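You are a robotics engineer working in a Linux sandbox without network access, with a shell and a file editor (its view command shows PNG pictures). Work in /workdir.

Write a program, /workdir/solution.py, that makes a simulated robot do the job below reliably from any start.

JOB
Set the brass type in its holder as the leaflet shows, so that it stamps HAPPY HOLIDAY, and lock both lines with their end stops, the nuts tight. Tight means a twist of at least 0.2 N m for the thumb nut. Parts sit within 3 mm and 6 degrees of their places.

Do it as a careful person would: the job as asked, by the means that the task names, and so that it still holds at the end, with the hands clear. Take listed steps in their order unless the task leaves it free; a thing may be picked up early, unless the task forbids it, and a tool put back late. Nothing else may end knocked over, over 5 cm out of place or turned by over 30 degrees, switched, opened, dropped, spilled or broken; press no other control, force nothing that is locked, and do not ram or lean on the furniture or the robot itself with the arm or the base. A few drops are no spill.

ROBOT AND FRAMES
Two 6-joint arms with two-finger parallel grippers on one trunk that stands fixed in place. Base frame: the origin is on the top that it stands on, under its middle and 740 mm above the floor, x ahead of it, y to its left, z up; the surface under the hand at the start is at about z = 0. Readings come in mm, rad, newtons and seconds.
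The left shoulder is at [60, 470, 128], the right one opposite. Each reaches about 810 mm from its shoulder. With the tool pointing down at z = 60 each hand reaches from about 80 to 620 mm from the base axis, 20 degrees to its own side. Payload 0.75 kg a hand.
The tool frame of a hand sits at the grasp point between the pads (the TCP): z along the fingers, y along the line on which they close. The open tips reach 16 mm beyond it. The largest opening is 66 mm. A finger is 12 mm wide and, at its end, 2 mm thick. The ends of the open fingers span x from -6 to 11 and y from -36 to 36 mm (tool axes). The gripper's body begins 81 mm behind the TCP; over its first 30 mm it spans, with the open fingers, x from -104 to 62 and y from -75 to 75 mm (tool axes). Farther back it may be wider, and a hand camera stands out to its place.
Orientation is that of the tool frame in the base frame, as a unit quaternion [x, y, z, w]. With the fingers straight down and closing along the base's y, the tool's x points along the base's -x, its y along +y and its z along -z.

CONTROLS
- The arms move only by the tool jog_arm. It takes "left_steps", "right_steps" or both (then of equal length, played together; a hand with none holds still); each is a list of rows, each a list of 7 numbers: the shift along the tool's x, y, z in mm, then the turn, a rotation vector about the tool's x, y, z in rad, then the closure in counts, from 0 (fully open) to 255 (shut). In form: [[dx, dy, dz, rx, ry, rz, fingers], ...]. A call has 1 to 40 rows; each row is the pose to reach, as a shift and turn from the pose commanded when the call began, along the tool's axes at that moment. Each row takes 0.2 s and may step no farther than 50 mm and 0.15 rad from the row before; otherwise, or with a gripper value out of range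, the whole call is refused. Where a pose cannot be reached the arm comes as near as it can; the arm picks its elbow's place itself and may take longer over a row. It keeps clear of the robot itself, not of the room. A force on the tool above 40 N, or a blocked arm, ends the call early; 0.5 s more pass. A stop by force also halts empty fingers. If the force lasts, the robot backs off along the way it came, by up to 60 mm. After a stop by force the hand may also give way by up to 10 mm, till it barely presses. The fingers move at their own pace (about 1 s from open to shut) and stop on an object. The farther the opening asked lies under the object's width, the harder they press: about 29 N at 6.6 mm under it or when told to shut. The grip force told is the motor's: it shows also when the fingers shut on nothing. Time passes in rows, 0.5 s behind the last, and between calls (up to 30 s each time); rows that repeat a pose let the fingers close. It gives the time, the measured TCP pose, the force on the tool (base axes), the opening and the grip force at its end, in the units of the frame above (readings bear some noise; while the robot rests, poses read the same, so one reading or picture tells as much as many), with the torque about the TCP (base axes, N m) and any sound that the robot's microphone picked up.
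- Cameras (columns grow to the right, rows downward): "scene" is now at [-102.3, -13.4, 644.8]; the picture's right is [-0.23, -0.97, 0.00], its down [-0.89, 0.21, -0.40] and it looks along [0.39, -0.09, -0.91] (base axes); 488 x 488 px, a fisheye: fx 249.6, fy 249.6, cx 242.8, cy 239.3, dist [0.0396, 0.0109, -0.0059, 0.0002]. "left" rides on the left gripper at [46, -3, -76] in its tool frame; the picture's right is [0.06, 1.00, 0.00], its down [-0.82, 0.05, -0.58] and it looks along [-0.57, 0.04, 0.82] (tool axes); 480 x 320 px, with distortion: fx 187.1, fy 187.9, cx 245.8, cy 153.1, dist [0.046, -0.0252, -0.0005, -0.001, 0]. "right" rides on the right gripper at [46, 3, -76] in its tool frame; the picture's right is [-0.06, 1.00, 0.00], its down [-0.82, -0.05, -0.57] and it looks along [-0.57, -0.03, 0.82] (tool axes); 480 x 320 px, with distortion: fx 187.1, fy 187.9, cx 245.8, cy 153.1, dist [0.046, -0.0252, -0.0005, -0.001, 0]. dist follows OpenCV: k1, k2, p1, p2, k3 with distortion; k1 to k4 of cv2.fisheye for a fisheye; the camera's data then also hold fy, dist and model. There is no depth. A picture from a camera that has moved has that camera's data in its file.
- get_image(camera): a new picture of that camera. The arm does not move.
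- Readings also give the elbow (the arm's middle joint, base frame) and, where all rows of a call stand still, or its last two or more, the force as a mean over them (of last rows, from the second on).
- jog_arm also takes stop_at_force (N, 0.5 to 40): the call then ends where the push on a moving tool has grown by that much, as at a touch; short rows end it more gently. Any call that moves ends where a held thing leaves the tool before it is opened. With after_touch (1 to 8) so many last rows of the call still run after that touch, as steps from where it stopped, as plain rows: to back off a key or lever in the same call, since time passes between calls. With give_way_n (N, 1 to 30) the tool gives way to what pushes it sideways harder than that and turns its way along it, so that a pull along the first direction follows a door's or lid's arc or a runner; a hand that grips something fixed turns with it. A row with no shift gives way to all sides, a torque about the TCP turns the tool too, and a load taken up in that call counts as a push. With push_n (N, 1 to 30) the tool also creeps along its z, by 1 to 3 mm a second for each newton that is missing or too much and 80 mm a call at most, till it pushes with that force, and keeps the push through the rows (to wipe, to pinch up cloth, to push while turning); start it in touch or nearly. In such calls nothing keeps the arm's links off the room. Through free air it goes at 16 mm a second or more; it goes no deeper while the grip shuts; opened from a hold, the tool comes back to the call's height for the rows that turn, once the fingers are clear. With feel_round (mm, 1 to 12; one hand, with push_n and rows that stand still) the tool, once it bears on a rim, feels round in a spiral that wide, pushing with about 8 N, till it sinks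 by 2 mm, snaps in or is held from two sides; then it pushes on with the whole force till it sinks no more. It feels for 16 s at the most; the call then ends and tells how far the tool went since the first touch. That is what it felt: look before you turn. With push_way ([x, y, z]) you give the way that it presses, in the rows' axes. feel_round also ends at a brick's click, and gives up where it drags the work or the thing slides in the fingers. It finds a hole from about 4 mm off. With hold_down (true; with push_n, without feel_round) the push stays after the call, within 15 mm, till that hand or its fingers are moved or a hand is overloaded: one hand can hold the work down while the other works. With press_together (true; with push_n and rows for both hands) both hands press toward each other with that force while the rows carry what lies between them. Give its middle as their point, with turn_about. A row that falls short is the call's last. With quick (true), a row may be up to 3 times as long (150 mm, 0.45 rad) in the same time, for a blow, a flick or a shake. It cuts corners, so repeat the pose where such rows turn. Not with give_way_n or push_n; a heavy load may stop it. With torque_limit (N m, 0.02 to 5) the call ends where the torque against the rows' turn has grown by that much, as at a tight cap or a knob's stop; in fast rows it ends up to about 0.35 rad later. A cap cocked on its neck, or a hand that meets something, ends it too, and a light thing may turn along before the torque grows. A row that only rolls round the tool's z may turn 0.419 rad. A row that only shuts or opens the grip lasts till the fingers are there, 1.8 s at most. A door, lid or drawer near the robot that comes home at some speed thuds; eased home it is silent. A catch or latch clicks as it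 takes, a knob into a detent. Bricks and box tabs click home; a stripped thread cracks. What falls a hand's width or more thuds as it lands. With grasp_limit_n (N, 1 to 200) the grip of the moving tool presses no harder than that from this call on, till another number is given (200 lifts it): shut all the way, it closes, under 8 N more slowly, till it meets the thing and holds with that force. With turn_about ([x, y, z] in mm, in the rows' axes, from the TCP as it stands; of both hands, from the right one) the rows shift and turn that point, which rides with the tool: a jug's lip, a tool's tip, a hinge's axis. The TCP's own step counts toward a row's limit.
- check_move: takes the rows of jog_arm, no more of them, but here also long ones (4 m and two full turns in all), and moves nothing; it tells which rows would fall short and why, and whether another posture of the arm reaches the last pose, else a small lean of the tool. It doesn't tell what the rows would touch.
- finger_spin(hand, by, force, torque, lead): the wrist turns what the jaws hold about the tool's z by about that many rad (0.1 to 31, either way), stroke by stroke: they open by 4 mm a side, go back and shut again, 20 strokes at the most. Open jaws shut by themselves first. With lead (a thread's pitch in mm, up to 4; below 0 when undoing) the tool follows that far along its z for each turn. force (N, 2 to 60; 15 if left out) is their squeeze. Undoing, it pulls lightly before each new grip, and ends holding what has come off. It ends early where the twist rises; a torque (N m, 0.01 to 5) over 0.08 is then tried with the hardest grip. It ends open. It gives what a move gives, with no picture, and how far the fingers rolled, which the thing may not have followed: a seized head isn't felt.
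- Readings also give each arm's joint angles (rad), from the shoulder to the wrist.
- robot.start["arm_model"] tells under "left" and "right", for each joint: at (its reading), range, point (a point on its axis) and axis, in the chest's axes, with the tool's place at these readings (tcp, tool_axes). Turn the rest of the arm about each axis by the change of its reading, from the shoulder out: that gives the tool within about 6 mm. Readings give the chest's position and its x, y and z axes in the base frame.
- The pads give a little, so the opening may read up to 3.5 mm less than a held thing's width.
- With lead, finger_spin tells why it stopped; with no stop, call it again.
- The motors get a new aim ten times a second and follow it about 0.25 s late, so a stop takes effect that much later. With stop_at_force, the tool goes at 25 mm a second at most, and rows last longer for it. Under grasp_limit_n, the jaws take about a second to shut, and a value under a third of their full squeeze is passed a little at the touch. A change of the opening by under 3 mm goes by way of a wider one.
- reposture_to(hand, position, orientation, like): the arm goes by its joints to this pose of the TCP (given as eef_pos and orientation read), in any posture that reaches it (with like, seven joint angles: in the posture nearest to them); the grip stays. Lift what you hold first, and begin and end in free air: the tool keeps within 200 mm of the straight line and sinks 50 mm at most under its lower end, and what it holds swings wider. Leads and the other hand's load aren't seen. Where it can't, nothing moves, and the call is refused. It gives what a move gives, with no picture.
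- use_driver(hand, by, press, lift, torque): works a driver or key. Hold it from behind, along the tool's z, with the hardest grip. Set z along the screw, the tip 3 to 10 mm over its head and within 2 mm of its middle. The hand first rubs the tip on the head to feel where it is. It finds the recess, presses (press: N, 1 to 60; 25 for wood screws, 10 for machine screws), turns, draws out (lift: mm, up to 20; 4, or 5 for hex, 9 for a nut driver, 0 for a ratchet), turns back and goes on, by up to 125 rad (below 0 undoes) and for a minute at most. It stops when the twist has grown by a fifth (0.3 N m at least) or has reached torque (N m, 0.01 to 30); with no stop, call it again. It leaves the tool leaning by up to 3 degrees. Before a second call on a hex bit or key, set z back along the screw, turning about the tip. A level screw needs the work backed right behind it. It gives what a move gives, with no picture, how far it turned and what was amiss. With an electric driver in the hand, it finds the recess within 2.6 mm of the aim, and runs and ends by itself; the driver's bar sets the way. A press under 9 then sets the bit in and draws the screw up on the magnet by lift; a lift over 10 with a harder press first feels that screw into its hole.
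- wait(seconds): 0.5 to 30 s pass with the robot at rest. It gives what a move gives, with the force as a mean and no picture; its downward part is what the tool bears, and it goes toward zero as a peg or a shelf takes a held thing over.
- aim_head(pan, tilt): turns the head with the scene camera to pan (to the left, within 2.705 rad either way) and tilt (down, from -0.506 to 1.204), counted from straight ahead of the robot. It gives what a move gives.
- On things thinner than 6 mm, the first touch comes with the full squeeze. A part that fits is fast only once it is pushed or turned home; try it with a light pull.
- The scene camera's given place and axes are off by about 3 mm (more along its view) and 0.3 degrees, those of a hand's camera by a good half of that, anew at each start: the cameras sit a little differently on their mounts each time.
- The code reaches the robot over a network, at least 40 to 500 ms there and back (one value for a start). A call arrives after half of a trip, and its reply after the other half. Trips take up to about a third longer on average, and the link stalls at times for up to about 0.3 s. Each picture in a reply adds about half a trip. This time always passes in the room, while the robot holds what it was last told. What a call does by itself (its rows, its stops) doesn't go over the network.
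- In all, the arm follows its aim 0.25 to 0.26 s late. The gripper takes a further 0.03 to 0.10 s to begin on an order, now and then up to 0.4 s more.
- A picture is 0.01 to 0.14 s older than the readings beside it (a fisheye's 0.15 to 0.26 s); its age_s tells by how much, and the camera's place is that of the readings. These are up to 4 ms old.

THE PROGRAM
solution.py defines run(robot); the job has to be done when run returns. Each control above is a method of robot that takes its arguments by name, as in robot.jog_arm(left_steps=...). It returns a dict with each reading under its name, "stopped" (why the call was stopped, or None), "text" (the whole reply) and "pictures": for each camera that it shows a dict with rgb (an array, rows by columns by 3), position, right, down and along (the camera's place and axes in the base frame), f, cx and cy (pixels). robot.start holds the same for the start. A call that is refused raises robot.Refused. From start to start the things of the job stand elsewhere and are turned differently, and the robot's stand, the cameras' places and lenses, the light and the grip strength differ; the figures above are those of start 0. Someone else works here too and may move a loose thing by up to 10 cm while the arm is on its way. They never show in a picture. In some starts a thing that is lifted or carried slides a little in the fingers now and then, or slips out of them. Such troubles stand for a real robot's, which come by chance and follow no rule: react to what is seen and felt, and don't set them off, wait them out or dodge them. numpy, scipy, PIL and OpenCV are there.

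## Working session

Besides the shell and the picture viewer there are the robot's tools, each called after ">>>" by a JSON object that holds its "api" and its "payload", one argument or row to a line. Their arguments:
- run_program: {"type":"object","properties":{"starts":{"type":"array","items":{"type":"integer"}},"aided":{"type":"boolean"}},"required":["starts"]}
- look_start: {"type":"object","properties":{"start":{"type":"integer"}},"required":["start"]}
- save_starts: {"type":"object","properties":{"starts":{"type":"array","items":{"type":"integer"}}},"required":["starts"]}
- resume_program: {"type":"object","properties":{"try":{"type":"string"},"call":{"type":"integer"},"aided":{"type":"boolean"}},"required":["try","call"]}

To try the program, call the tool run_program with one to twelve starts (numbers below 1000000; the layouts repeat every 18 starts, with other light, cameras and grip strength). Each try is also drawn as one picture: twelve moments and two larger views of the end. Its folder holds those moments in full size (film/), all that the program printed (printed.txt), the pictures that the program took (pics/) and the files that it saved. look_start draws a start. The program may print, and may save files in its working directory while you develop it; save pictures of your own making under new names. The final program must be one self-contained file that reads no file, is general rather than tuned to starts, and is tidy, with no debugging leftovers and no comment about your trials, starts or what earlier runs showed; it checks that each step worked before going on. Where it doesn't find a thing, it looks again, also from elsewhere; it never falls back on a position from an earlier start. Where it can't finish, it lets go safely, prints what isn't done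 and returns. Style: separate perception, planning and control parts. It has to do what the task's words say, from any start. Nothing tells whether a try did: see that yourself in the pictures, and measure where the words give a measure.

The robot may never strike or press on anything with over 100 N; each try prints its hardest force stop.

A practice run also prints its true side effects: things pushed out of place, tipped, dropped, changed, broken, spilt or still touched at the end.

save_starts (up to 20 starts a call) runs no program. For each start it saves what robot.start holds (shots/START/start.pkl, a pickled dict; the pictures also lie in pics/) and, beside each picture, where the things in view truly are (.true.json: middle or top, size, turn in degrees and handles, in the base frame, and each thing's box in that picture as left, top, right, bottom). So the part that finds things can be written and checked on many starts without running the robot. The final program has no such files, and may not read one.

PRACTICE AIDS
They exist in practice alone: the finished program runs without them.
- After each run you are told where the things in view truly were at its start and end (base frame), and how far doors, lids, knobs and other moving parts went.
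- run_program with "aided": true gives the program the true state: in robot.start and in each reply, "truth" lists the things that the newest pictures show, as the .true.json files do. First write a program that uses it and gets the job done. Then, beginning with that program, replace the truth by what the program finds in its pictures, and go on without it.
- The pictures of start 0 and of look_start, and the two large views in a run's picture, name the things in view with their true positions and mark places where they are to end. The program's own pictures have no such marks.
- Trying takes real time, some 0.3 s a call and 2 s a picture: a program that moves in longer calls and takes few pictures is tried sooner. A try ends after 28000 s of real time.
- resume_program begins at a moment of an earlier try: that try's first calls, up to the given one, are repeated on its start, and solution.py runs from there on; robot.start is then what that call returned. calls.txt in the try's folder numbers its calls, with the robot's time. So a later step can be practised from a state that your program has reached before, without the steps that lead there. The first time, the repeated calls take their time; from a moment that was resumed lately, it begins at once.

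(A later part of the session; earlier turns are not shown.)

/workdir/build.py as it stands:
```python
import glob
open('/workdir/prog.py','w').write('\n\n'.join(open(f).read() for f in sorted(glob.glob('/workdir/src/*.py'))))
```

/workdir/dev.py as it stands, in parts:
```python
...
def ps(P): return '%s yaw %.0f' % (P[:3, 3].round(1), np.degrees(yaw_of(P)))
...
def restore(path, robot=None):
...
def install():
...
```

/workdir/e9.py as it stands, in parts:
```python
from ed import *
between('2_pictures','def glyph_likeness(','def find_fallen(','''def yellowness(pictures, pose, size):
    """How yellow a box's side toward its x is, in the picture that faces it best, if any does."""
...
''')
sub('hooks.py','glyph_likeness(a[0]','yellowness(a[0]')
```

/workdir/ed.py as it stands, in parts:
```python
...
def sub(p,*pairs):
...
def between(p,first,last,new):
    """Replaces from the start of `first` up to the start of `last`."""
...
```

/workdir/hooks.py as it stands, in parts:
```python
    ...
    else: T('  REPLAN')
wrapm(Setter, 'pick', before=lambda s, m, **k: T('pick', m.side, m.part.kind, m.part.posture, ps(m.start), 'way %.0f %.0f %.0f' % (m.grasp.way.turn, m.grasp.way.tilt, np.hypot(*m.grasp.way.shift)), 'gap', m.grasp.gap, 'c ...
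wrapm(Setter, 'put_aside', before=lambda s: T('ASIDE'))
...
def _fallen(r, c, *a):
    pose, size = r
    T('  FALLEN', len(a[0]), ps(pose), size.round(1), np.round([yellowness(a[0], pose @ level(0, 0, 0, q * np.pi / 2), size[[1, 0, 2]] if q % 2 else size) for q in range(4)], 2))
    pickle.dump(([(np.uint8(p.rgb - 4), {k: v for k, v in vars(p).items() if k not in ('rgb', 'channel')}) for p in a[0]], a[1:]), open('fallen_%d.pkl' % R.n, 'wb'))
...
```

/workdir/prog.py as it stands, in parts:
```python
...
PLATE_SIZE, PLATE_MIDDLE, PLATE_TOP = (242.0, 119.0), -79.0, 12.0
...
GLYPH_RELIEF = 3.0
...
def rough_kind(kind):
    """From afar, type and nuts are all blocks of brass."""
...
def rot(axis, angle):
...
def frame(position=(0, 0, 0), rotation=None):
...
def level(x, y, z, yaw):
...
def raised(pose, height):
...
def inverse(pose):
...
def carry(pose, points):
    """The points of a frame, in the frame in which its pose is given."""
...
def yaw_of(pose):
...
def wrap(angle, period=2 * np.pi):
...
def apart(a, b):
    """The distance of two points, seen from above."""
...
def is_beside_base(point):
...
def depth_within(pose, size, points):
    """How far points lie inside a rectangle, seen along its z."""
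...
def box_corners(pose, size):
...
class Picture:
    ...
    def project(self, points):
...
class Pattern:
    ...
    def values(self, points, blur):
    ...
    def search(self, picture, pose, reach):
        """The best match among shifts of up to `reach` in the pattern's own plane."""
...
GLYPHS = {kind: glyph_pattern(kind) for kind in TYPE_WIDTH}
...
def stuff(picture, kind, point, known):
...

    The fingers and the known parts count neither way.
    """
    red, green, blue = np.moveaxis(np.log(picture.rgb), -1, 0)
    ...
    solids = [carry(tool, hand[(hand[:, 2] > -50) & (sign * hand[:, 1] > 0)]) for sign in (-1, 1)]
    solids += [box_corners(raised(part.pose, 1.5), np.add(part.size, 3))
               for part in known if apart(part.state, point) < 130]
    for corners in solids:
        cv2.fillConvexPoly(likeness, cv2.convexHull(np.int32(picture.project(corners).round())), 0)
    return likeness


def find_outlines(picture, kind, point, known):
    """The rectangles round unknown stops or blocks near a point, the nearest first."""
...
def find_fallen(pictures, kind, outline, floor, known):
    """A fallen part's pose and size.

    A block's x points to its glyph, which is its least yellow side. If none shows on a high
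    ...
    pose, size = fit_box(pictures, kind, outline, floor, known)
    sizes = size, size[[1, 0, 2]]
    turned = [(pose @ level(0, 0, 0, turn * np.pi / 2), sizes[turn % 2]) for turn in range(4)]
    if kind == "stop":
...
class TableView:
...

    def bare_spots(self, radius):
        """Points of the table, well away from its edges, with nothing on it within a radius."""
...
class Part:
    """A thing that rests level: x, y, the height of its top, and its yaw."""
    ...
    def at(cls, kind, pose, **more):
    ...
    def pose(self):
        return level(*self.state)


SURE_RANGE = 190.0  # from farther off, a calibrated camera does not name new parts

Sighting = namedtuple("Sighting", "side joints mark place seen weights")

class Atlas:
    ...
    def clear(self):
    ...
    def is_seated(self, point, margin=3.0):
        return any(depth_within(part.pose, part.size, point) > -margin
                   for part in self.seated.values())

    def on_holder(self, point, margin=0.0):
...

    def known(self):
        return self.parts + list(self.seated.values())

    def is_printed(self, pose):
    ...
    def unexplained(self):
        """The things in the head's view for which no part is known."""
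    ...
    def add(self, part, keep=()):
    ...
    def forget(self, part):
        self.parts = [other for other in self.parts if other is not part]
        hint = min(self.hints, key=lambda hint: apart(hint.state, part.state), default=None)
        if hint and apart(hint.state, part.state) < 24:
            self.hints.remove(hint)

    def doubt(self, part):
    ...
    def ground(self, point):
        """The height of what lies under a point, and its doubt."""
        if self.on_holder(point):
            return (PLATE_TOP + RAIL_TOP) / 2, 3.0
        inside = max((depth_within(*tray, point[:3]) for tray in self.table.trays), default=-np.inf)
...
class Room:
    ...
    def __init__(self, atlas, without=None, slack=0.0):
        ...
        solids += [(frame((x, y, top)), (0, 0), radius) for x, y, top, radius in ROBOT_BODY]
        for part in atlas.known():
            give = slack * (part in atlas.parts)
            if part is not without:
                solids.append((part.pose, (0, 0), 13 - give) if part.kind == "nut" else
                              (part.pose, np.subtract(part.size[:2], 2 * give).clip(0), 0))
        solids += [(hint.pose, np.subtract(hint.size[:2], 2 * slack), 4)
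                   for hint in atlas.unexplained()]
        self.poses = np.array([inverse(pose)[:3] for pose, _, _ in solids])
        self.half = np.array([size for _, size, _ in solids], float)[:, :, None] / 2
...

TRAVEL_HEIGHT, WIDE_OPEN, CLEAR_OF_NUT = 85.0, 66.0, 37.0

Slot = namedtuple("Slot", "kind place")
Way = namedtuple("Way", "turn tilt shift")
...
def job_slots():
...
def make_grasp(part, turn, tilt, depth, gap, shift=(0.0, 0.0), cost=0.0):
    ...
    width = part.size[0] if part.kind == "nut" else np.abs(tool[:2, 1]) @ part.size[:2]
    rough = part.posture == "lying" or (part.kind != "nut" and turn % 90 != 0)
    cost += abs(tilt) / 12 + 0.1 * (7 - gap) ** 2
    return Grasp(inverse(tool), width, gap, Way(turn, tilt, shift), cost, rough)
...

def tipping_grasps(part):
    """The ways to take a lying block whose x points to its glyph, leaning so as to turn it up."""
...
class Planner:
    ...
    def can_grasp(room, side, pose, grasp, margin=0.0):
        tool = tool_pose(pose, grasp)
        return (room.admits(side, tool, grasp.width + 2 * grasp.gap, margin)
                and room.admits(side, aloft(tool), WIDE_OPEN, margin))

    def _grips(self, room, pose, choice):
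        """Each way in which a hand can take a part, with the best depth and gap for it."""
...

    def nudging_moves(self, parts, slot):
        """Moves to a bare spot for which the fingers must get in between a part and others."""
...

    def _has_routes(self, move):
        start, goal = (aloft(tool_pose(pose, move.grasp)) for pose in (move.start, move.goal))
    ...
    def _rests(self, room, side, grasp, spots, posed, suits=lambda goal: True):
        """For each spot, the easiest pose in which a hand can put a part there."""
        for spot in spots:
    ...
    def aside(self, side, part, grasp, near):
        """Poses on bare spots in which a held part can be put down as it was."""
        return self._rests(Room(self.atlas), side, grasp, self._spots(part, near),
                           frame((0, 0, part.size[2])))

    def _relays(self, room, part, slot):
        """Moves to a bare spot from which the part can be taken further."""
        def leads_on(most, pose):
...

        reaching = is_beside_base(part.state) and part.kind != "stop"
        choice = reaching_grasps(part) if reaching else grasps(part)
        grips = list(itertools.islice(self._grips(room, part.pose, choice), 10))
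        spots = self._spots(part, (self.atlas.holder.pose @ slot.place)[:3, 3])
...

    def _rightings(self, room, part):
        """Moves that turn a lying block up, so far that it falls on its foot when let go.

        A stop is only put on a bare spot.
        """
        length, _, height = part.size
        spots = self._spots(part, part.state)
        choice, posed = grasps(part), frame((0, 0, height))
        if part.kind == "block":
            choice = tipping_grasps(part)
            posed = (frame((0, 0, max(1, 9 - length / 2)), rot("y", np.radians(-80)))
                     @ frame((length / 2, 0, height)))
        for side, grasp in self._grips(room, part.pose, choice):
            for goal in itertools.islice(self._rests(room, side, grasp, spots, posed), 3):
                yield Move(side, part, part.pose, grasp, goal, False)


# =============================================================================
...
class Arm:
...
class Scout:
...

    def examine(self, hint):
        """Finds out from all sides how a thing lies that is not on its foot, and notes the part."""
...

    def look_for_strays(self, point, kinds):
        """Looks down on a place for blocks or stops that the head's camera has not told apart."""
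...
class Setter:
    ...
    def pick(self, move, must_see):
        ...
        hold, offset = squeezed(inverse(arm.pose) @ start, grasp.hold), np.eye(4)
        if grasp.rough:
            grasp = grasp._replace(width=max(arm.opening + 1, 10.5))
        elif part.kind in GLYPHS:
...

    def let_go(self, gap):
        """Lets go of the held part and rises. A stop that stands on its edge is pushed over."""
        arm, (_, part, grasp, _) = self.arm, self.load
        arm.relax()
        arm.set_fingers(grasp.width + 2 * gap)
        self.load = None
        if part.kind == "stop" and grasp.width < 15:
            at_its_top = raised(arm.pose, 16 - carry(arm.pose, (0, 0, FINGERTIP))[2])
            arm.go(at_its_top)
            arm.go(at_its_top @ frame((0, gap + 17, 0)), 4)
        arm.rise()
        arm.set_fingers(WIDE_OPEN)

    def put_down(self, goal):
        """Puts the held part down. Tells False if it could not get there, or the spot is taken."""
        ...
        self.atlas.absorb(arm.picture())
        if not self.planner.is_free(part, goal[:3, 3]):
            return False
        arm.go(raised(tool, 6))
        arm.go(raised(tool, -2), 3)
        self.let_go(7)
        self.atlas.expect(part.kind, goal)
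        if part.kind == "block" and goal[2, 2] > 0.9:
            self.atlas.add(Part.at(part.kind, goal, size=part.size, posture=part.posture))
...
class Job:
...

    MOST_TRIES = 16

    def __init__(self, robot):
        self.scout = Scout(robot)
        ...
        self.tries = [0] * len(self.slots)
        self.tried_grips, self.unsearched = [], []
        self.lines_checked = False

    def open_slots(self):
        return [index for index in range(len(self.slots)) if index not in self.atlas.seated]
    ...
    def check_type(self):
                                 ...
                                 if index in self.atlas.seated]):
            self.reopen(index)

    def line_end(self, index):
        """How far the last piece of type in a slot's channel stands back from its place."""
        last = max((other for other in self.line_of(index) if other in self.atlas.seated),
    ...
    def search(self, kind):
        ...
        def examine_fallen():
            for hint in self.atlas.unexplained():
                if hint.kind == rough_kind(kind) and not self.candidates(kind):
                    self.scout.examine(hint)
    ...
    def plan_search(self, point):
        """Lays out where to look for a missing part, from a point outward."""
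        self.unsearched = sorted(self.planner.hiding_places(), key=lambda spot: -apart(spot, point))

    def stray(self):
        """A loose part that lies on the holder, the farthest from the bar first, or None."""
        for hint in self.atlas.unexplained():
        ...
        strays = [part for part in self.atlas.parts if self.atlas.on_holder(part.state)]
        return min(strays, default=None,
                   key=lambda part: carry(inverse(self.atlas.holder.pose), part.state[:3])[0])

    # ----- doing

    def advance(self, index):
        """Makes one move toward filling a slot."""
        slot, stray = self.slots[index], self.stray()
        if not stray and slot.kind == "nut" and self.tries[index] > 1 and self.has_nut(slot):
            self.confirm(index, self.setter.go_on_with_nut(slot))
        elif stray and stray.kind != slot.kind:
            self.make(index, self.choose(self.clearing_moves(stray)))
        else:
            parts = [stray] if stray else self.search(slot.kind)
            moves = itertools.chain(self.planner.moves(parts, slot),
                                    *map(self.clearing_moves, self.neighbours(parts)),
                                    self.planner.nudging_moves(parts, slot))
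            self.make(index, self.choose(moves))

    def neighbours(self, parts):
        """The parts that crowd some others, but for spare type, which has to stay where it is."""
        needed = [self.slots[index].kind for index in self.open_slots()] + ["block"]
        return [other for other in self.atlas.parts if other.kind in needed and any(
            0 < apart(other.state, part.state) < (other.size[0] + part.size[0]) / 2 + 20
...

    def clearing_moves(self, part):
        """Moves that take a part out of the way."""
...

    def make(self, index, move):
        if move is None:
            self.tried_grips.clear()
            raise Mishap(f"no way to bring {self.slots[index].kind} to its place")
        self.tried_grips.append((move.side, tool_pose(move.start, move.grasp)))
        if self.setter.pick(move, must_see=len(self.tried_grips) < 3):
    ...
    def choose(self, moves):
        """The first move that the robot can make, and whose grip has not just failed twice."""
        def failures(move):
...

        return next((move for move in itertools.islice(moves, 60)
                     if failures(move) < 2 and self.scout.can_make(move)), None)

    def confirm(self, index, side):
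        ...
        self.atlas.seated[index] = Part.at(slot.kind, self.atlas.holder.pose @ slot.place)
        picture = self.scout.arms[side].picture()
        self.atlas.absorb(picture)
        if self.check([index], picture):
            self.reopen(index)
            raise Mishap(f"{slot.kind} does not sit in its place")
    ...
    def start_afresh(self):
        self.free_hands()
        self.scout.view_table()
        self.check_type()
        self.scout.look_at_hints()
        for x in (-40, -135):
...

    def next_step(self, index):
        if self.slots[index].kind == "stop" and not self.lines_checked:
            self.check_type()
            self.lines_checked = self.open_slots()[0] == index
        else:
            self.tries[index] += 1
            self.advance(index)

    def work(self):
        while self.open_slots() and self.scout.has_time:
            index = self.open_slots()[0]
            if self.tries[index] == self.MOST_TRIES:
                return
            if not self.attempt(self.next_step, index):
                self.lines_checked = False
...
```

```bash
cd /workdir && cat > t60.py <<'E'
import dev,glob,sys,numpy as np
from prog import *
def last(run,before=99999):
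    n=max(k for k in (int(f.split('ck_')[1][:-4]) for f in glob.glob(f'runs/{run}/ck_*.pkl')) if k<=before)
    return dev.restore(f'runs/{run}/ck_{n}.pkl'),n
if __name__=='__main__':
    job,n=last('024_start70'); A,P=job.atlas,job.planner; print(n)
    print([(p.kind,p.state[:2].round()) for p in A.parts]); print([(p.kind,p.state[:2].round()) for p in A.unexplained()])
    side,part,grasp,_=job.setter.load; arm=job.setter.arm
    print(dev.ps(arm.pose),arm.joints,grasp.width,grasp.way,grasp.hold)
    print(P._spots(part,arm.pose[:3,3]))
    for pose in P.aside(side,part,grasp,arm.pose[:3,3]):
        print(dev.ps(pose), len(list(P.routes(side,arm.pose,aloft(tool_pose(pose,grasp)),arm.opening))))
E
python3 t60.py; W=200 ./tr.sh 024_start70 1628 1648 "settle|TABLE|blocks \[\]|TRUTH|checkp|seen" | cut -c1-150 | head -14
```

```text
1648
[('E', array([391., 331.])), ('D', array([453., 184.])), ('N', array([ 340., -104.])), ('L', array([291., 130.])), ('nut', array([164., 133.])), ('nut', array([193., -39.])), ('I', array([ 247., -222.])), ('O', array([568., -40.])), ('stop', array([210.,  72.])), ('stop', array([242., 204.])), ('H', array([347., 491.])), ('Y', array([ 187., -150.])), ('L', array([288.,  -5.]))]
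[('block', array([362., 356.]))]
[156.1 655.3 248.8] yaw -117 [ 1.08 -0.49  1.97  0.    1.65 -0.04] 22.3 Way(turn=0, tilt=36, shift=(0.0, 0.0)) [[-0.81  0.    0.58  8.53]
 [ 0.    1.    0.    0.  ]
 [-0.58  0.   -0.81  5.05]
 [ 0.    0.    0.    1.  ]]
[array([200., 440.]), array([240., 400.]), array([180., 380.]), array([140., 340.]), array([220., 340.]), array([ 80., 320.]), array([180., 300.]), array([120., 280.]), array([240., 280.]), array([480., 440.]), array([ 40., 280.]), array([160., 240.]), array([ 80., 240.]), array([480., 380.])]
[1629 4480s] pick left block lying [240. 0. 17.3] yaw 180 way 0 36 0 gap 7 cost 3.0 relay [226.9 7.6 14.8] yaw -30
[1632 4484s] picture left [229.5 0.3 82.6] yaw 0
[1632 4484s] mark nut 0.88 (([-0.06, -0.06]), '0.0')
[1634 4490s] go z 40.1 miss [0.07 1.12 1.02] [-0.14 -0.22 0.16] F [0.3, 4.9, -1.0] op 36.1
[1635 4493s] go z 17.5 miss [1.12 0.19 1.42] [-0.3 -0.19 0.13] F [0.1, 4.7, -1.4] op 36.1
[1642 4505s] held opening 21.3 hold-plan [1.31 0. -0.46] [0. 0.3 0.]
[1646 4515s] picture left [228.1 6.8 81.] yaw 150
[1646 4515s] ASIDE
[1648 4527s] MISHAP no spot to put block on
[1648 4527s] ASIDE
[1648 4527s] MISHAP no spot to put block on
[1648 4527s] ASIDE
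[1648 4527s] MISHAP no spot to put block on
[1648 4527s] ASIDE
```

```bash
cd /workdir && cat ed.py && cat > e1.py <<'E'
from ed import *
# ---- pictures
sub('2_pictures', '''    The fingers and the known parts count neither way.
''', '''    The fingers and the known parts count neither way, but for brass in front of a known stop.
''', '''    solids += [box_corners(raised(part.pose, 1.5), np.add(part.size, 3))
               for part in known if apart(part.state, point) < 130]
    for corners in solids:
        cv2.fillConvexPoly(likeness, cv2.convexHull(np.int32(picture.project(corners).round())), 0)
    return likeness
''', '''    hidden = np.zeros((2, *likeness.shape), np.uint8)
    solids = [(corners, False) for corners in solids]
    solids += [(box_corners(raised(part.pose, 1.5), np.add(part.size, 3)),
                (kind, part.kind) == ("block", "stop"))
               for part in known if apart(part.state, point) < 130]
    for corners, is_unlike in solids:
        hull = cv2.convexHull(np.int32(picture.project(corners).round()))
        cv2.fillConvexPoly(hidden[int(is_unlike)], hull, 1)
    return likeness * ((hidden[0] == 0) & ((hidden[1] == 0) | (likeness > 0)))
''', '''    """A fallen part's pose and size.
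''', '''    """A fallen part's pose and size, or None if what is there has the wrong size.
''', '''    sizes = size, size[[1, 0, 2]]
''', '''    least, most = (50, 90) if kind == "stop" else (12, 45)
    if size.min() < 6 or not least < size[:2].max() < most:
        return None
    sizes = size, size[[1, 0, 2]]
''')
# ---- table
sub('3_table', '''    def bare_spots(self, radius):''', '''    def cover(self, point):
        """Notes that the table is not bare at a point."""
        self.bare &= np.linalg.norm(self.points[..., :2] - point[:2], axis=-1) > 10

    def bare_spots(self, radius):''')
# ---- atlas
sub('4_atlas', '''        return level(*self.state)

''', '''        return level(*self.state)

    def covers(self, other):
        return depth_within(self.pose, self.size, other.state[:3]) > -4

''', '''does not name new parts
''', '''does not name new parts
STACKED = 48.0  # a part with a higher top rests on the set type
''', '''        return any(depth_within(part.pose, part.size, point) > -margin
                   for part in self.seated.values())
''', '''        return point[2] < STACKED and any(depth_within(part.pose, part.size, point) > -margin
                                          for part in self.seated.values())
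''', '''    def known(self):
        return self.parts + list(self.seated.values())
''', '''    def known(self, without=None):
        """The loose and the seated parts, less a thing under whichever name it was entered."""
        loose = [part for part in self.parts if not (without and without.covers(part))]
        return loose + list(self.seated.values())
''', '''        self.parts = [other for other in self.parts if other is not part]
        hint = min(self.hints, key=lambda hint: apart(hint.state, part.state), default=None)
        if hint and apart(hint.state, part.state) < 24:
            self.hints.remove(hint)
''', '''        self.parts = [other for other in self.parts if not part.covers(other)]
        hint = min(self.hints, key=lambda hint: apart(hint.state, part.state), default=None)
        if hint and apart(hint.state, part.state) < 24:
            self.hints.remove(hint)
''', '''        if self.on_holder(point):
            return (PLATE''', '''        if self.on_holder(point, 3.0):
            return (PLATE''')
# ---- plan
sub('5_plan', '''        for part in atlas.known():
            give = slack * (part in atlas.parts)
            if part is not without:
                solids.append((part.pose, (0, 0), 13 - give) if part.kind == "nut" else
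                              (part.pose, np.subtract(part.size[:2], 2 * give).clip(0), 0))
        solids += [(hint.pose, np.subtract(hint.size[:2], 2 * slack), 4)
                   for hint in atlas.unexplained()]
''', '''        for part in atlas.known(without):
            give = slack * (part in atlas.parts)
            solids.append((part.pose, (0, 0), 13 - give) if part.kind == "nut" else
                          (part.pose, np.subtract(part.size[:2], 2 * give).clip(0), 0))
        solids += [(hint.pose, np.subtract(hint.size[:2], 2 * slack), 4)
                   for hint in atlas.unexplained() if not (without and without.covers(hint))]
''', '''    rough = part.posture == "lying" or (part.kind != "nut" and turn % 90 != 0)
''', '''    rough = part.kind != "nut" and turn % 90 != 0
''', '''def tipping_grasps(part):''', '''def rough_grasps(part):
    """The ways to get any hold of a part that is hemmed in or leans, the surest first."""
    turns, aside = ((0, 180), 25) if part.kind == "stop" else (range(0, 360, 15), 5)
    depths = np.linspace(min(8.5, part.size[2] - 6), GLYPH_RELIEF * (part.kind in GLYPHS) - 1, 4)
    found = []
    for turn, tilt, depth, gap, off_middle in itertools.product(
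            turns, (0, -20, 20), depths, (6, 3.5, 2), (0, -aside, aside)):
        shift = tuple(rot("z", np.radians(turn))[:2, 0] * off_middle)
        cost = 14 / (depth + 4) + abs(wrap(turn, 90)) / 20 + abs(off_middle) / aside
        found.append(make_grasp(part, turn, tilt, depth, gap, shift, cost)._replace(rough=True))
    return sorted(found, key=lambda grasp: grasp.cost)


def tipping_grasps(part):''', '''        return (room.admits(side, tool, grasp.width + 2 * grasp.gap, margin)
                and room.admits(side, aloft(tool), WIDE_OPEN, margin))
''', '''        return (room.admits(side, tool, grasp.width + 2 * grasp.gap, margin)
                and (not grasp.rough or room.admits(side, tool, grasp.width - 2, margin))
                and room.admits(side, aloft(tool), WIDE_OPEN, margin))
''', '''        """For each spot, the easiest pose in which a hand can put a part there."""''', '''        """For each spot, the easiest pose in which a hand can put a part there."""''',
'''        return self._rests(Room(self.atlas), side, grasp, self._spots(part, near),
                           frame((0, 0, part.size[2])))

    def _relays(self, room, part, slot):
''', '''        room, spots = Room(self.atlas), self._spots(part, near)
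        for lift in (0, 3, 8):
            yield from self._rests(room, side, grasp, spots, frame((0, 0, part.size[2] + lift)))

    def _relays(self, room, part, slot, choice=None):
''', '''        reaching = is_beside_base(part.state) and part.kind != "stop"
        choice = reaching_grasps(part) if reaching else grasps(part)
''', '''        reaching = is_beside_base(part.state) and part.kind != "stop"
        choice = choice or (reaching_grasps(part) if reaching else grasps(part))
''')
between('5_plan', '    def nudging_moves(', '    def _has_routes(', '''    def rough_moves(self, parts, slot):
        """Moves to a bare spot with any hold of a part, for which the fingers may nudge others."""
        found = []
        for part in parts:
            choice = rough_grasps(part)
            for slack in (0.0, 3.0, 6.0):
                moves = self._relays(Room(self.atlas, part, slack), part, slot, choice)
                found += [move._replace(slack=slack) for move in itertools.islice(moves, 30)]
        yield from filter(self._has_routes,
                          sorted(found, key=lambda move: move.grasp.cost + 0.7 * move.slack))

''')
between('5_plan', '    def _rightings(', None, '''    def _rightings(self, room, part):
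        """Moves that tip a lying block, or a stop on its edge, so far that it falls on its foot."""
        length, width, height = part.size
        if part.kind == "stop":
            choice = grasps(part)
            posed = frame((0, 0, 5), rot("x", np.radians(42))) @ frame((0, width / 2, height))
        else:
            choice = tipping_grasps(part)
            posed = (frame((0, 0, max(1, 9 - length / 2)), rot("y", np.radians(-80)))
                     @ frame((length / 2, 0, height)))
        spots = self._spots(part, part.state)
        for side, grasp in self._grips(room, part.pose, choice):
            goals = self._rests(room, side, grasp, spots, posed,
                                lambda goal: self.is_free(part, goal[:3, 3]))
            for goal in itertools.islice(goals, 3):
                yield Move(side, part, part.pose, grasp, goal, False)
''')
# ---- job
between('7_job', '    def examine(', '    def look_for_strays(', '''    def look_down_on(self, thing):
        point = np.r_[thing.state[:2], self.atlas.ground(thing.state)[0] + 15]
        return self.look_at(point, thing.views, **FROM_ABOVE) or self.look_at(point, thing.views)

    def measure(self, thing, picture):
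        """A thing as a lying box, fitted to a picture from above and more from all sides, or None."""
        kind, floor = rough_kind(thing.kind), self.atlas.ground(thing.state)[0]
        outlines = picture and find_outlines(picture, kind, np.r_[thing.state[:2], floor + 15],
                                             self.atlas.known(thing))
        if not outlines:
            return None
        pose = outlines[0][0]
        pictures = [self.look_aslant(pose[:3, 3] - (0, 0, 5), yaw_of(pose) + turn)
                    for turn in np.arange(4) * np.pi / 2]
        box = find_fallen([picture, *filter(None, pictures)], kind, outlines[0],
                          self.atlas.ground(pose[:3, 3])[0], self.atlas.known(thing))
        return box and Part.at(kind, box[0], size=tuple(box[1]), posture="lying")

    def examine(self, hint):
        """Finds out how a thing lies that does not show as a standing part, and notes it."""
        picture = self.look_down_on(hint)
        part = hint in self.atlas.unexplained() and self.measure(hint, picture)
        if hint not in self.atlas.unexplained():
            return
        if part and not any(map(part.covers, self.atlas.parts)):
            hint.state[:2] = part.state[:2]
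            self.atlas.parts.append(part)
        else:
            self.atlas.hints.remove(hint)

''')
sub('7_job', '''        if grasp.rough:
            grasp = grasp._replace(width''', '''        if grasp.rough or part.posture == "lying":
            grasp = grasp._replace(width''')
between('7_job', '    def let_go(', '    def put_down(', '''    def let_go(self, gap):
        """Lets go of the held part and rises, first backing out from under it if it leans aside."""
        arm = self.arm
        arm.relax()
        arm.set_fingers(self.load.grasp.width + 2 * gap)
        self.load = None
        if abs(arm.pose[2, 1]) > 0.3:
            arm.go(arm.pose @ frame((0, 0, -25)), 5)
        arm.rise()
        arm.set_fingers(WIDE_OPEN)

''')
sub('7_job', '''        if not self.planner.is_free(part, goal[:3, 3]):
            return False
''', '''        if not self.planner.is_free(part, goal[:3, 3]):
            self.atlas.table.cover(goal[:3, 3])
            return False
''', '''        if part.kind == "block" and goal[2, 2] > 0.9:''', '''        if part.kind == "block" and goal[2, 2] > 0.9 and not grasp.rough:''',
'''        self.tried_grips, self.unsearched = [], []
        self.lines_checked = False
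''', '''        self.tried_grips, self.unsearched = [], []
        self.last_seen = (0.0, 0.0)
        self.lines_checked = True
''', '''            for hint in self.atlas.unexplained():
                if hint.kind == rough_kind(kind) and''', '''            for hint in sorted(self.atlas.unexplained(),
                               key=lambda hint: apart(hint.state, self.last_seen)):
                if hint.kind == rough_kind(kind) and''',
'''        self.unsearched = sorted(self.planner.hiding''', '''        self.last_seen = point
        self.unsearched = sorted(self.planner.hiding''',
'''        """A loose part that lies on the holder, the farthest from the bar first, or None."""''',
'''        """A loose part on the holder, or None; one on the type first, then from the far end on."""''',
'''        return min(strays, default=None,
                   key=lambda part: carry(inverse(self.atlas.holder.pose), part.state[:3])[0])
''', '''        return min(strays, default=None, key=lambda part: (
            part.state[2] < STACKED, carry(inverse(self.atlas.holder.pose), part.state[:3])[0]))
''', '''        self.scout.view_table()
        self.check_type()
''', '''        self.scout.view_table()
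''', '''        picture = self.scout.arms[side].picture()
        self.atlas.absorb(picture)
        if self.check([index], picture):
''', '''        self.lines_checked = any(self.slots[other].kind in GLYPHS for other in self.open_slots())
        picture = self.scout.arms[side].picture()
        self.atlas.absorb(picture)
        if self.check([index], picture):
''', '''            self.reopen(index)

    def line_end(''', '''            self.reopen(index)
        self.lines_checked = True

    def line_end(''')
between('7_job', '    def advance(', '    def neighbours(', '''    def advance(self, index):
        """Makes one move toward filling a slot."""
        slot = self.slots[index]
        if slot.kind == "nut" and self.tries[index] > 1 and self.has_nut(slot):
            self.confirm(index, self.setter.go_on_with_nut(slot))
            return
        parts = self.search(slot.kind)
        clearings = (self.planner.moves([part], self.slot_for(part), to_slot=False)
                     for part in self.neighbours(parts))
        self.move_one(parts, index, itertools.chain(
            self.planner.moves(parts, slot), itertools.chain.from_iterable(clearings),
            self.planner.rough_moves(parts, slot)))

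    def slot_for(self, part):
        slots = [self.slots[index] for index in self.open_slots()]
        return next((slot for slot in slots if slot.kind == part.kind), slots[0])

''')
between('7_job', '    def clearing_moves(', '    def make(', '''    def move_one(self, parts, index, moves):
        """Makes one of the moves. If none serves, the parts may lean, and are measured anew."""
        move = self.choose(moves) if len(self.tried_grips) < 5 else None
        if move is None:
            boxes = [part.posture == "standing"
                     and self.scout.measure(part, self.scout.look_down_on(part)) or part
                     for part in parts]
            move = self.choose(self.planner.rough_moves(boxes, self.slots[index]))
        if move is None:
            self.tried_grips.clear()
            raise Mishap(f"no way to bring {self.slots[index].kind} to its place")
        self.make(index, move)

''')
sub('7_job', '''    def make(self, index, move):
        if move is None:
            self.tried_grips.clear()
            raise Mishap(f"no way to bring {self.slots[index].kind} to its place")
''', '''    def make(self, index, move):
''', '''and whose grip has not just failed twice."""''', '''and whose grip has not just been in vain."""''',
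'''        return next((move for move in itertools.islice(moves, 60)
                     if failures(move) < 2 and self.scout.can_make(move)), None)
''', '''        untried = (move for move in moves if failures(move) < (1 if move.grasp.rough else 2))
        return next(filter(self.scout.can_make, itertools.islice(untried, 60)), None)
''')
between('7_job', '    def next_step(', '    def work(', '''    def next_step(self, index):
        """Clears the holder of strays, then checks the lines if need be, then goes on."""
        stray = self.stray()
        if stray:
            self.tries[index] += 1
            self.lines_checked = False
            self.move_one([stray], index, self.planner.rough_moves([stray], self.slot_for(stray)))
        elif not self.lines_checked:
            self.check_type()
        else:
            self.tries[index] += 1
            self.advance(index)

''')
E
python3 e1.py && python3 build.py && awk 'length>100 {print FILENAME": "FNR": "$0}' prog.py
```

```text
def path(p): return "/workdir/"+(p if "." in p else "src/%s.py"%p)
def sub(p,*pairs):
    p=path(p); s=open(p).read()
    for a,b in zip(pairs[::2],pairs[1::2]):
        assert s.count(a)==1,(p,a,s.count(a)); s=s.replace(a,b)
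    open(p,'w').write(s)
def between(p,first,last,new):
    """Replaces from the start of `first` up to the start of `last`."""
    p=path(p); s=open(p).read(); assert s.count(first)==1,(first,s.count(first)); i=s.index(first); j=s.index(last,i+1) if last else len(s)
    open(p,'w').write(s[:i]+new+s[j:])
prog.py: 1852:         """A thing as a lying box, fitted to a picture from above and more from all sides, or None."""
```

```bash
cd /workdir && cat > e2.py <<'E'
from ed import *
sub('4_atlas', '''STACKED = 48.0  # a part with a higher top rests on the set type
''', '', '''        return point[2] < STACKED and any(depth_within(part.pose, part.size, point) > -margin
                                          for part in self.seated.values())
''', '''        return any(depth_within(part.pose, part.size, point) > -margin
                   for part in self.seated.values())
''', 'other.state[:3]) > -4', 'other.state[:3]) > -3')
sub('5_plan', '''        return (room.admits(side, tool, grasp.width + 2 * grasp.gap, margin)
                and (not grasp.rough or room.admits(side, tool, grasp.width - 2, margin))
''', '''        openings = [grasp.width + 2 * grasp.gap]
        if grasp.rough and not is_beside_base(pose[:3, 3]):
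            openings.append(grasp.width - 2)
        return (all(room.admits(side, tool, opening, margin) for opening in openings)
''')
sub('7_job', '''as a lying box, fitted to a picture from above and more from all sides, or None''', '''as a lying box, fitted to a picture from above and to slanting ones, or None''',
'''    MOST_TRIES = 16
''', '''    MOST_TRIES = 16
    STACKED = 44.0  # a part with a higher top rests on the set type
''', '''        return min(strays, default=None, key=lambda part: (
            part.state[2] < STACKED, carry(inverse(self.atlas.holder.pose), part.state[:3])[0]))
''', '''        to_holder = inverse(self.atlas.holder.pose)
        return min(strays, default=None, key=lambda part: (
            part.state[2] < self.STACKED, carry(to_holder, part.state[:3])[0]))
''')
E
python3 e2.py && python3 build.py && awk 'length>100 {print FILENAME": "FNR": "$0}' prog.py; cat > t61.py <<'E'
import dev,time,itertools,numpy as np
from prog import *
from t60 import last
def show(tag,moves,n=3):
    t=time.time(); ms=list(itertools.islice(moves,200)); print(' ',tag,len(ms),'%.1fs'%(time.time()-t)); seen=[]
    for m in ms:
        k=(m.side,m.grasp.way,m.slack)
        if k in seen: continue
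        seen.append(k)
        if len(seen)>n: break
        print('     ',m.side,m.grasp.way.turn,m.grasp.way.tilt,np.round(m.grasp.way.shift),'gap',m.grasp.gap,'w %.0f'%m.grasp.width,'tips %.1f'%carry(tool_pose(m.start,m.grasp),(0,0,16))[2],'slack',m.slack,'cost %.1f'%m.grasp.cost,'->',m.goal[:3,3].round())
for run,ck,lying in (('67',1000,(319.7,196.6,15.4,-69,20.5,22.3,12.9)),('71',860,(342.6,139,12.5,23,20.9,20.5,12.5)),('72',770,(283.2,428.2,17.8,-18,21.1,20.1,15.3)),('74',330,(460.8,40.9,14.3,-135,21.3,21.8,14.3)),('73',160,None),('66',1660,None),('77',200,None),('69',705,None),('69',1300,None)):
    job,n=last('024_start'+run,ck); A,P=job.atlas,job.planner; slot=job.slots[job.open_slots()[0]]
    if lying:
        A.parts.append(Part('block',[*lying[:3],np.radians(lying[3])],size=lying[4:],posture='lying')); parts=A.parts[-1:]
    else: parts=[p for p in A.parts if A.on_holder(p.state,3)] or job.candidates(slot.kind)
    print(run,n,slot.kind,[(p.kind,p.state.round(1)) for p in parts])
    for p in parts: show('rough',P.rough_moves([p],job.slot_for(p)))
job,n=last('024_start76',700); A,P=job.atlas,job.planner; slot=job.slots[job.open_slots()[0]]
A.parts.append(Part('stop',[172.1,129.6,20.4,np.radians(-60)],size=(68.9,9.8,20.4),posture='lying'))
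show('edge',P.moves(A.parts[-1:],slot))
job,n=last('024_start70'); side,part,grasp,_=job.setter.load
print(len(list(job.planner.aside(side,part,grasp,job.setter.arm.pose[:3,3]))))
E
python3 t61.py
```

```text
67 977 H [('block', array([319.7, 196.6,  15.4,  -1.2]))]
  rough 90 8.3s
      left 0 0 [0. 0.] gap 6 w 22 tips 12.4 slack 0.0 cost 4.8 -> [220.  60.  13.]
      left 180 0 [-0.  0.] gap 6 w 22 tips 12.4 slack 0.0 cost 4.8 -> [220.  60.  13.]
      left 90 20 [0. 5.] gap 6 w 20 tips 9.2 slack 0.0 cost 5.3 -> [220.  60.  13.]
71 853 L [('block', array([342.6, 139. ,  12.5,   0.4]))]
  rough 90 8.2s
      left 60 0 [0. 0.] gap 6 w 28 tips 2.0 slack 0.0 cost 2.9 -> [260.  20.  12.]
      left 240 0 [-0. -0.] gap 6 w 28 tips 2.0 slack 0.0 cost 2.9 -> [260.  20.  12.]
      left 225 0 [4. 4.] gap 6 w 29 tips 2.0 slack 0.0 cost 4.7 -> [260.  20.  12.]
72 764 * [('block', array([283.2, 428.2,  17.8,  -0.3]))]
  rough 90 6.9s
      left 0 0 [0. 0.] gap 6 w 20 tips 11.6 slack 0.0 cost 2.4 -> [340. 120.  15.]
      left 90 0 [0. 0.] gap 6 w 21 tips 11.6 slack 0.0 cost 2.4 -> [340. 120.  15.]
      left 270 0 [-0. -0.] gap 6 w 21 tips 11.6 slack 0.0 cost 2.4 -> [340. 120.  15.]
74 316 P [('block', array([460.8,  40.9,  14.3,  -2.4]))]
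  rough 90 7.4s
      left 120 -20 [-0.  0.] gap 6 w 29 tips 6.2 slack 0.0 cost 4.8 -> [480. -20.  14.]
      left 150 -20 [-0.  0.] gap 6 w 30 tips 6.2 slack 0.0 cost 4.8 -> [480. -20.  14.]
      left 300 20 [ 0. -0.] gap 6 w 29 tips 4.5 slack 0.0 cost 4.8 -> [480. -20.  14.]
73 155 * [('*', array([426.5, 130.6,  23.1,   1.4]))]
  rough 90 14.5s
      left 90 0 [-0. -5.] gap 6 w 14 tips 12.7 slack 0.0 cost 2.5 -> [480.  80.  23.]
      left 270 0 [-0. -5.] gap 6 w 14 tips 12.7 slack 0.0 cost 2.5 -> [480.  80.  23.]
      left 105 0 [ 1. -5.] gap 6 w 19 tips 12.7 slack 0.0 cost 3.2 -> [480.  80.  23.]
66 1656 stop [('stop', array([363.9, 140. ,  25.9,  -1.6]))]
  rough 90 8.4s
      left 0 0 [-25.  -0.] gap 6 w 21 tips 17.9 slack 0.0 cost 2.9 -> [500. 160.  10.]
      left 180 0 [-25.   0.] gap 6 w 21 tips 17.9 slack 0.0 cost 2.9 -> [500. 160.  10.]
      left 0 0 [-25.  -0.] gap 6 w 21 tips 17.9 slack 3.0 cost 2.9 -> [500. 160.  10.]
77 193 stop [('stop', array([335. , 197.7,  25. ,  -1.3]))]
  rough 90 10.2s
      left 0 0 [0. 0.] gap 6 w 21 tips 18.7 slack 0.0 cost 2.3 -> [440. 280.  10.]
      left 180 0 [-0.  0.] gap 6 w 21 tips 18.7 slack 0.0 cost 2.3 -> [440. 280.  10.]
      left 0 0 [25.  0.] gap 6 w 21 tips 18.7 slack 0.0 cost 3.3 -> [440. 280.  10.]
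69 703 Y [('*', array([296.6,  24. ,  36. ,   1.6])), ('H', array([291.9,  11.3,  47.8,   1.6]))]
  rough 60 100.7s
      left 180 0 [ 5. -0.] gap 6 w 22 tips 23.5 slack 3.0 cost 2.2 -> [380. 120.  23.]
      right 180 0 [ 5. -0.] gap 6 w 22 tips 23.5 slack 3.0 cost 2.2 -> [380. -20.  23.]
      left 150 0 [-0.  0.] gap 6 w 26 tips 23.5 slack 3.0 cost 2.7 -> [380. 120.  23.]
  rough 90 9.0s
      left 0 0 [0. 0.] gap 6 w 22 tips 37.4 slack 0.0 cost 1.5 -> [160.  20.  23.]
      right 0 0 [0. 0.] gap 6 w 22 tips 37.4 slack 0.0 cost 1.5 -> [ 160. -140.   23.]
      left 90 0 [0. 0.] gap 6 w 17 tips 37.4 slack 0.0 cost 1.5 -> [160.  20.  23.]
69 1280 * []
  edge 135 10.7s
      left 0 0 [0 0] gap 7 w 10 tips 7.9 slack 0.0 cost 0.0 -> [160. 110.  23.]
      left 180 0 [0 0] gap 7 w 10 tips 7.9 slack 0.0 cost 0.0 -> [165. 129.  23.]
      left 0 -12 [0 0] gap 7 w 10 tips 8.5 slack 0.0 cost 1.0 -> [160. 110.  23.]
28
```

```bash
cd /workdir && cat > e3.py <<'E'
from ed import *
between('5_plan', '    def rough_moves(', '    def _has_routes(', '''    def rough_moves(self, parts):
        """Moves to a roomy spot with any hold of a part, for which the fingers may nudge others."""
        grips = []
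        for part in parts:
            choice = rough_grasps(part)
            for slack in (0.0, 3.0, 6.0):
                found = self._grips(Room(self.atlas, part, slack), part.pose, choice)
                grips += [(part, slack, *grip) for grip in itertools.islice(found, 10)]
        for part, slack, side, grasp in sorted(grips, key=lambda grip: grip[3].cost + grip[1] / 2):
            goals = self._rests(Room(self.atlas, part), side, grasp,
                                self._spots(part, ROOMY_POINT), frame((0, 0, part.size[2])))
            yield from filter(self._has_routes, (
                Move(side, part, part.pose, grasp, goal, False, slack)
                for goal in itertools.islice(goals, 3)))

''')
sub('5_plan', 'def _relays(self, room, part, slot, choice=None):', 'def _relays(self, room, part, slot):',
 'choice = choice or (reaching_grasps(part) if reaching else grasps(part))', 'choice = reaching_grasps(part) if reaching else grasps(part)',
 '''CLEAR_OF_NUT = 85.0, 66.0, 37.0
''', '''CLEAR_OF_NUT = 85.0, 66.0, 37.0
ROOMY_POINT = (240.0, 0.0)  # both hands get here with ease, and can lean all ways
''')
sub('7_job', 'self.planner.rough_moves(parts, slot)))', 'self.planner.rough_moves(parts)))',
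 'rough_moves(boxes, self.slots[index])', 'rough_moves(boxes)', 'rough_moves([stray], self.slot_for(stray))', 'rough_moves([stray])')
sub('t61.py','P.rough_moves([p],job.slot_for(p))','P.rough_moves([p])')
sub('hooks.py','''    pose, size = r
''','''    if r is None: return T('  FALLEN none')
    pose, size = r
''', "'gap', m.grasp.gap,", "'gap', m.grasp.gap, 'ROUGH %d tips %.0f' % (m.slack, carry(tool_pose(m.start, m.grasp), (0, 0, 16))[2]) if m.grasp.rough else '',")
E
python3 e3.py && python3 build.py && awk 'length>100 {print FILENAME": "FNR": "$0}' prog.py; python3 t61.py | grep -v "left 180\|left 270"; cat t24.py | head -20
```

```text
67 977 H [('block', array([319.7, 196.6,  15.4,  -1.2]))]
  rough 90 10.9s
      left 0 0 [0. 0.] gap 6 w 22 tips 12.4 slack 0.0 cost 4.8 -> [220.  60.  13.]
      left 90 20 [0. 5.] gap 6 w 20 tips 9.2 slack 0.0 cost 5.3 -> [220.  60.  13.]
71 853 L [('block', array([342.6, 139. ,  12.5,   0.4]))]
  rough 90 7.9s
      left 60 0 [0. 0.] gap 6 w 28 tips 2.0 slack 0.0 cost 2.9 -> [260.  20.  12.]
      left 240 0 [-0. -0.] gap 6 w 28 tips 2.0 slack 0.0 cost 2.9 -> [260.  20.  12.]
      left 60 0 [0. 0.] gap 6 w 28 tips 2.0 slack 3.0 cost 2.9 -> [260.  20.  12.]
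72 764 * [('block', array([283.2, 428.2,  17.8,  -0.3]))]
  rough 90 8.4s
      left 0 0 [0. 0.] gap 6 w 20 tips 11.6 slack 0.0 cost 2.4 -> [340.   0.  15.]
      left 90 0 [0. 0.] gap 6 w 21 tips 11.6 slack 0.0 cost 2.4 -> [340.   0.  15.]
74 316 P [('block', array([460.8,  40.9,  14.3,  -2.4]))]
  rough 90 8.6s
      left 120 -20 [-0.  0.] gap 6 w 29 tips 6.2 slack 0.0 cost 4.8 -> [260.   0.  14.]
      left 150 -20 [-0.  0.] gap 6 w 30 tips 6.2 slack 0.0 cost 4.8 -> [260.   0.  14.]
      left 300 20 [ 0. -0.] gap 6 w 29 tips 4.5 slack 0.0 cost 4.8 -> [260.   0.  14.]
73 155 * [('*', array([426.5, 130.6,  23.1,   1.4]))]
  rough 90 9.2s
      left 90 0 [-0. -5.] gap 6 w 14 tips 12.7 slack 0.0 cost 2.5 -> [180.   0.  23.]
      left 105 0 [ 1. -5.] gap 6 w 19 tips 12.7 slack 0.0 cost 3.2 -> [180.   0.  23.]
66 1656 stop [('stop', array([363.9, 140. ,  25.9,  -1.6]))]
  rough 45 3.1s
      left 0 0 [-25.  -0.] gap 6 w 21 tips 17.9 slack 0.0 cost 2.9 -> [200.   0.  10.]
      left 0 0 [-25.  -0.] gap 6 w 21 tips 17.9 slack 3.0 cost 2.9 -> [200.   0.  10.]
77 193 stop [('stop', array([335. , 197.7,  25. ,  -1.3]))]
  rough 90 6.3s
      left 0 0 [0. 0.] gap 6 w 21 tips 18.7 slack 0.0 cost 2.3 -> [180.  60.  10.]
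      left 0 0 [25.  0.] gap 6 w 21 tips 18.7 slack 0.0 cost 3.3 -> [180.  60.  10.]
69 703 Y [('*', array([296.6,  24. ,  36. ,   1.6])), ('H', array([291.9,  11.3,  47.8,   1.6]))]
  rough 90 9.5s
      left 165 0 [ 5. -1.] gap 6 w 25 tips 23.5 slack 0.0 cost 3.0 -> [160.  20.  23.]
      right 165 0 [ 5. -1.] gap 6 w 25 tips 23.5 slack 0.0 cost 3.0 -> [160.  20.  23.]
      left 150 0 [ 4. -2.] gap 6 w 26 tips 23.5 slack 0.0 cost 3.7 -> [160.  20.  23.]
  rough 90 7.8s
      left 0 0 [0. 0.] gap 6 w 22 tips 37.4 slack 0.0 cost 1.5 -> [160.  20.  23.]
      right 0 0 [0. 0.] gap 6 w 22 tips 37.4 slack 0.0 cost 1.5 -> [160.  20.  23.]
      left 90 0 [0. 0.] gap 6 w 17 tips 37.4 slack 0.0 cost 1.5 -> [160.  20.  23.]
69 1280 * []
  edge 135 10.3s
      left 0 0 [0 0] gap 7 w 10 tips 7.9 slack 0.0 cost 0.0 -> [160. 110.  23.]
      left 0 -12 [0 0] gap 7 w 10 tips 8.5 slack 0.0 cost 1.0 -> [160. 110.  23.]
28
# offline smoke test of the planner with a saved survey
import pickle,time,glob
from prog import *
import pics
np.set_printoptions(suppress=True,linewidth=170,precision=2)
run='010_start3'
st=pickle.load(open(f'runs/{run}/start.pkl','rb'))
A=Atlas({s:Chain(st,s) for s in SIDES}); P=Planner(A)
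for c,f in sorted(pics.files(run).items()):
    if c>81: break
    p=pics.load(run,c)
    if 'scene' in f: A.take_table(TableView(p)); print(A.holder.state,len(A.hints),A.table.trays[0])
    else: A.absorb(p)
print(''.join(sorted(p.kind[0] for p in A.parts)),[(h.kind,h.state) for h in A.unexplained()])
for i,slot in enumerate(job_slots()):
    t=time.time(); m=next(P.moves([p for p in A.parts if p.kind==slot.kind],slot),None)
    print(slot.kind,m and (m.side,m.final,m.grasp.way.tilt,m.grasp.gap),'%.1fs'%(time.time()-t))
    if slot.kind=='nut': print(P.stroke(m.side,P.on_nut(m.side,slot)))
    if m: A.forget(m.part); A.seated[i]=Part.at(slot.kind,A.holder.pose@slot.place)
for h,w in ((10,22),(22,10),(18,22)):
```

```bash
cd /workdir && cat >> x_drop.py <<'E'

def nasty_test(job, seed, mode):
    rng=np.random.default_rng(seed); prog.TIME_ALLOWED=20000; Job.MOST_TRIES=11; A=job.atlas; full=job_slots()
    if mode=='type': job.slots=full[:5]+full[7:10]; left=[0,0,1,2,2,2,2,2]
    else: job.slots=full[:2]+full[7:8]+full[14:]; left=[0,0,0,3,2,2,2]
    job.tries=[0]*len(job.slots)
    def target():
        u=rng.random(); plate=A.holder.pose@frame((PLATE_MIDDLE,0,0))
        if u<.4: return 'holder',carry(plate,(rng.uniform(-110,100),rng.uniform(-50,50),0))[:2]
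        if u<.85:
            pose,size=([(plate,PLATE_SIZE)]*2+A.table.trays)[rng.integers(2+len(A.table.trays))]
            p=rng.uniform(-.5,.5,2)*size; k=rng.integers(2); p[k]=np.sign(p[k])*(size[k]/2+rng.uniform(-5,20))
            return 'edge',carry(pose,(*p,0))[:2]
        return 'part',A.parts[rng.integers(len(A.parts))].state[:2]+rng.uniform(-20,20,2)
    sp=Job.set_part
    def set_part(j,i,move):
        if not left[i]: return sp(j,i,move)
        left[i]-=1; job.tries[i]=0; arm=job.setter.arm
        for k in range(200):
            where,s=target(); a=rng.uniform(0,6.3)
            tool=frame((*s,85),pointing_down(rng.uniform(0,6.3),rng.uniform(-.2,.2))); end=frame((25*np.cos(a),25*np.sin(a),0))@tool; R_=Room(A)
            if R_.admits(move.side,tool,66,5) and R_.admits(move.side,end,66,5) and apart(s,(0,0))>170 and apart(np.abs(s),(60,470))>230 and job.scout.try_travel(move.side,tool): break
        T('DROP',job.slots[i].kind,where,s); arm.closure=60; arm.go(end,12); arm.set_fingers(0); raise Mishap('test slip')
    Job.set_part=set_part
E
python3 - <<'E'
import json
p={str(s):"nasty_test(job,%d,'type')"%s for s in range(78,85)}
p.update({str(s):"nasty_test(job,%d,'hard')"%s for s in range(85,90)})
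json.dump(p,open('/workdir/plan.json','w'))
E
echo 4400 > cap.txt; python3 -c "import dev,io,os; dev.F=io.StringIO(); os.chdir('runs/021_start42'); dev.install(); print('ok')"; cat > t62.py <<'E'
# offline: measure/examine path with saved pictures
import pickle,glob,numpy as np,dev
from prog import *
from t51 import loadf
n=0
for f in sorted(glob.glob('runs/024_*/fallen_*.pkl'))[::9]:
    pictures,args=loadf(f)[:2]
    r=find_fallen(pictures,*args); print(f[9:],None if r is None else (dev.ps(r[0]),r[1].round(1)))
E
sed -n 1,12p t51.py
```

```text
ok
import pickle,cv2,numpy as np,glob,sys
from prog import *
np.set_printoptions(suppress=True,precision=2,linewidth=200,floatmode='fixed',sign=' ')
def loadf(f):
    ps,a=pickle.load(open(f,'rb')); out=[]
    for rgb,v in ps:
        p=HandPicture.__new__(HandPicture); vars(p).update(v); p.rgb=np.float32(rgb)+4; r,g,b=np.moveaxis(p.rgb,-1,0); p.channel={'light':.35*r+.6*g+.05*b}; out.append(p)
    return out,a
if __name__=='__main__':
    try: boxes=pickle.load(open('boxes.pkl','rb'))
    except Exception: boxes={}
    for f in sorted(glob.glob('runs/*/fallen_*.pkl')):
```

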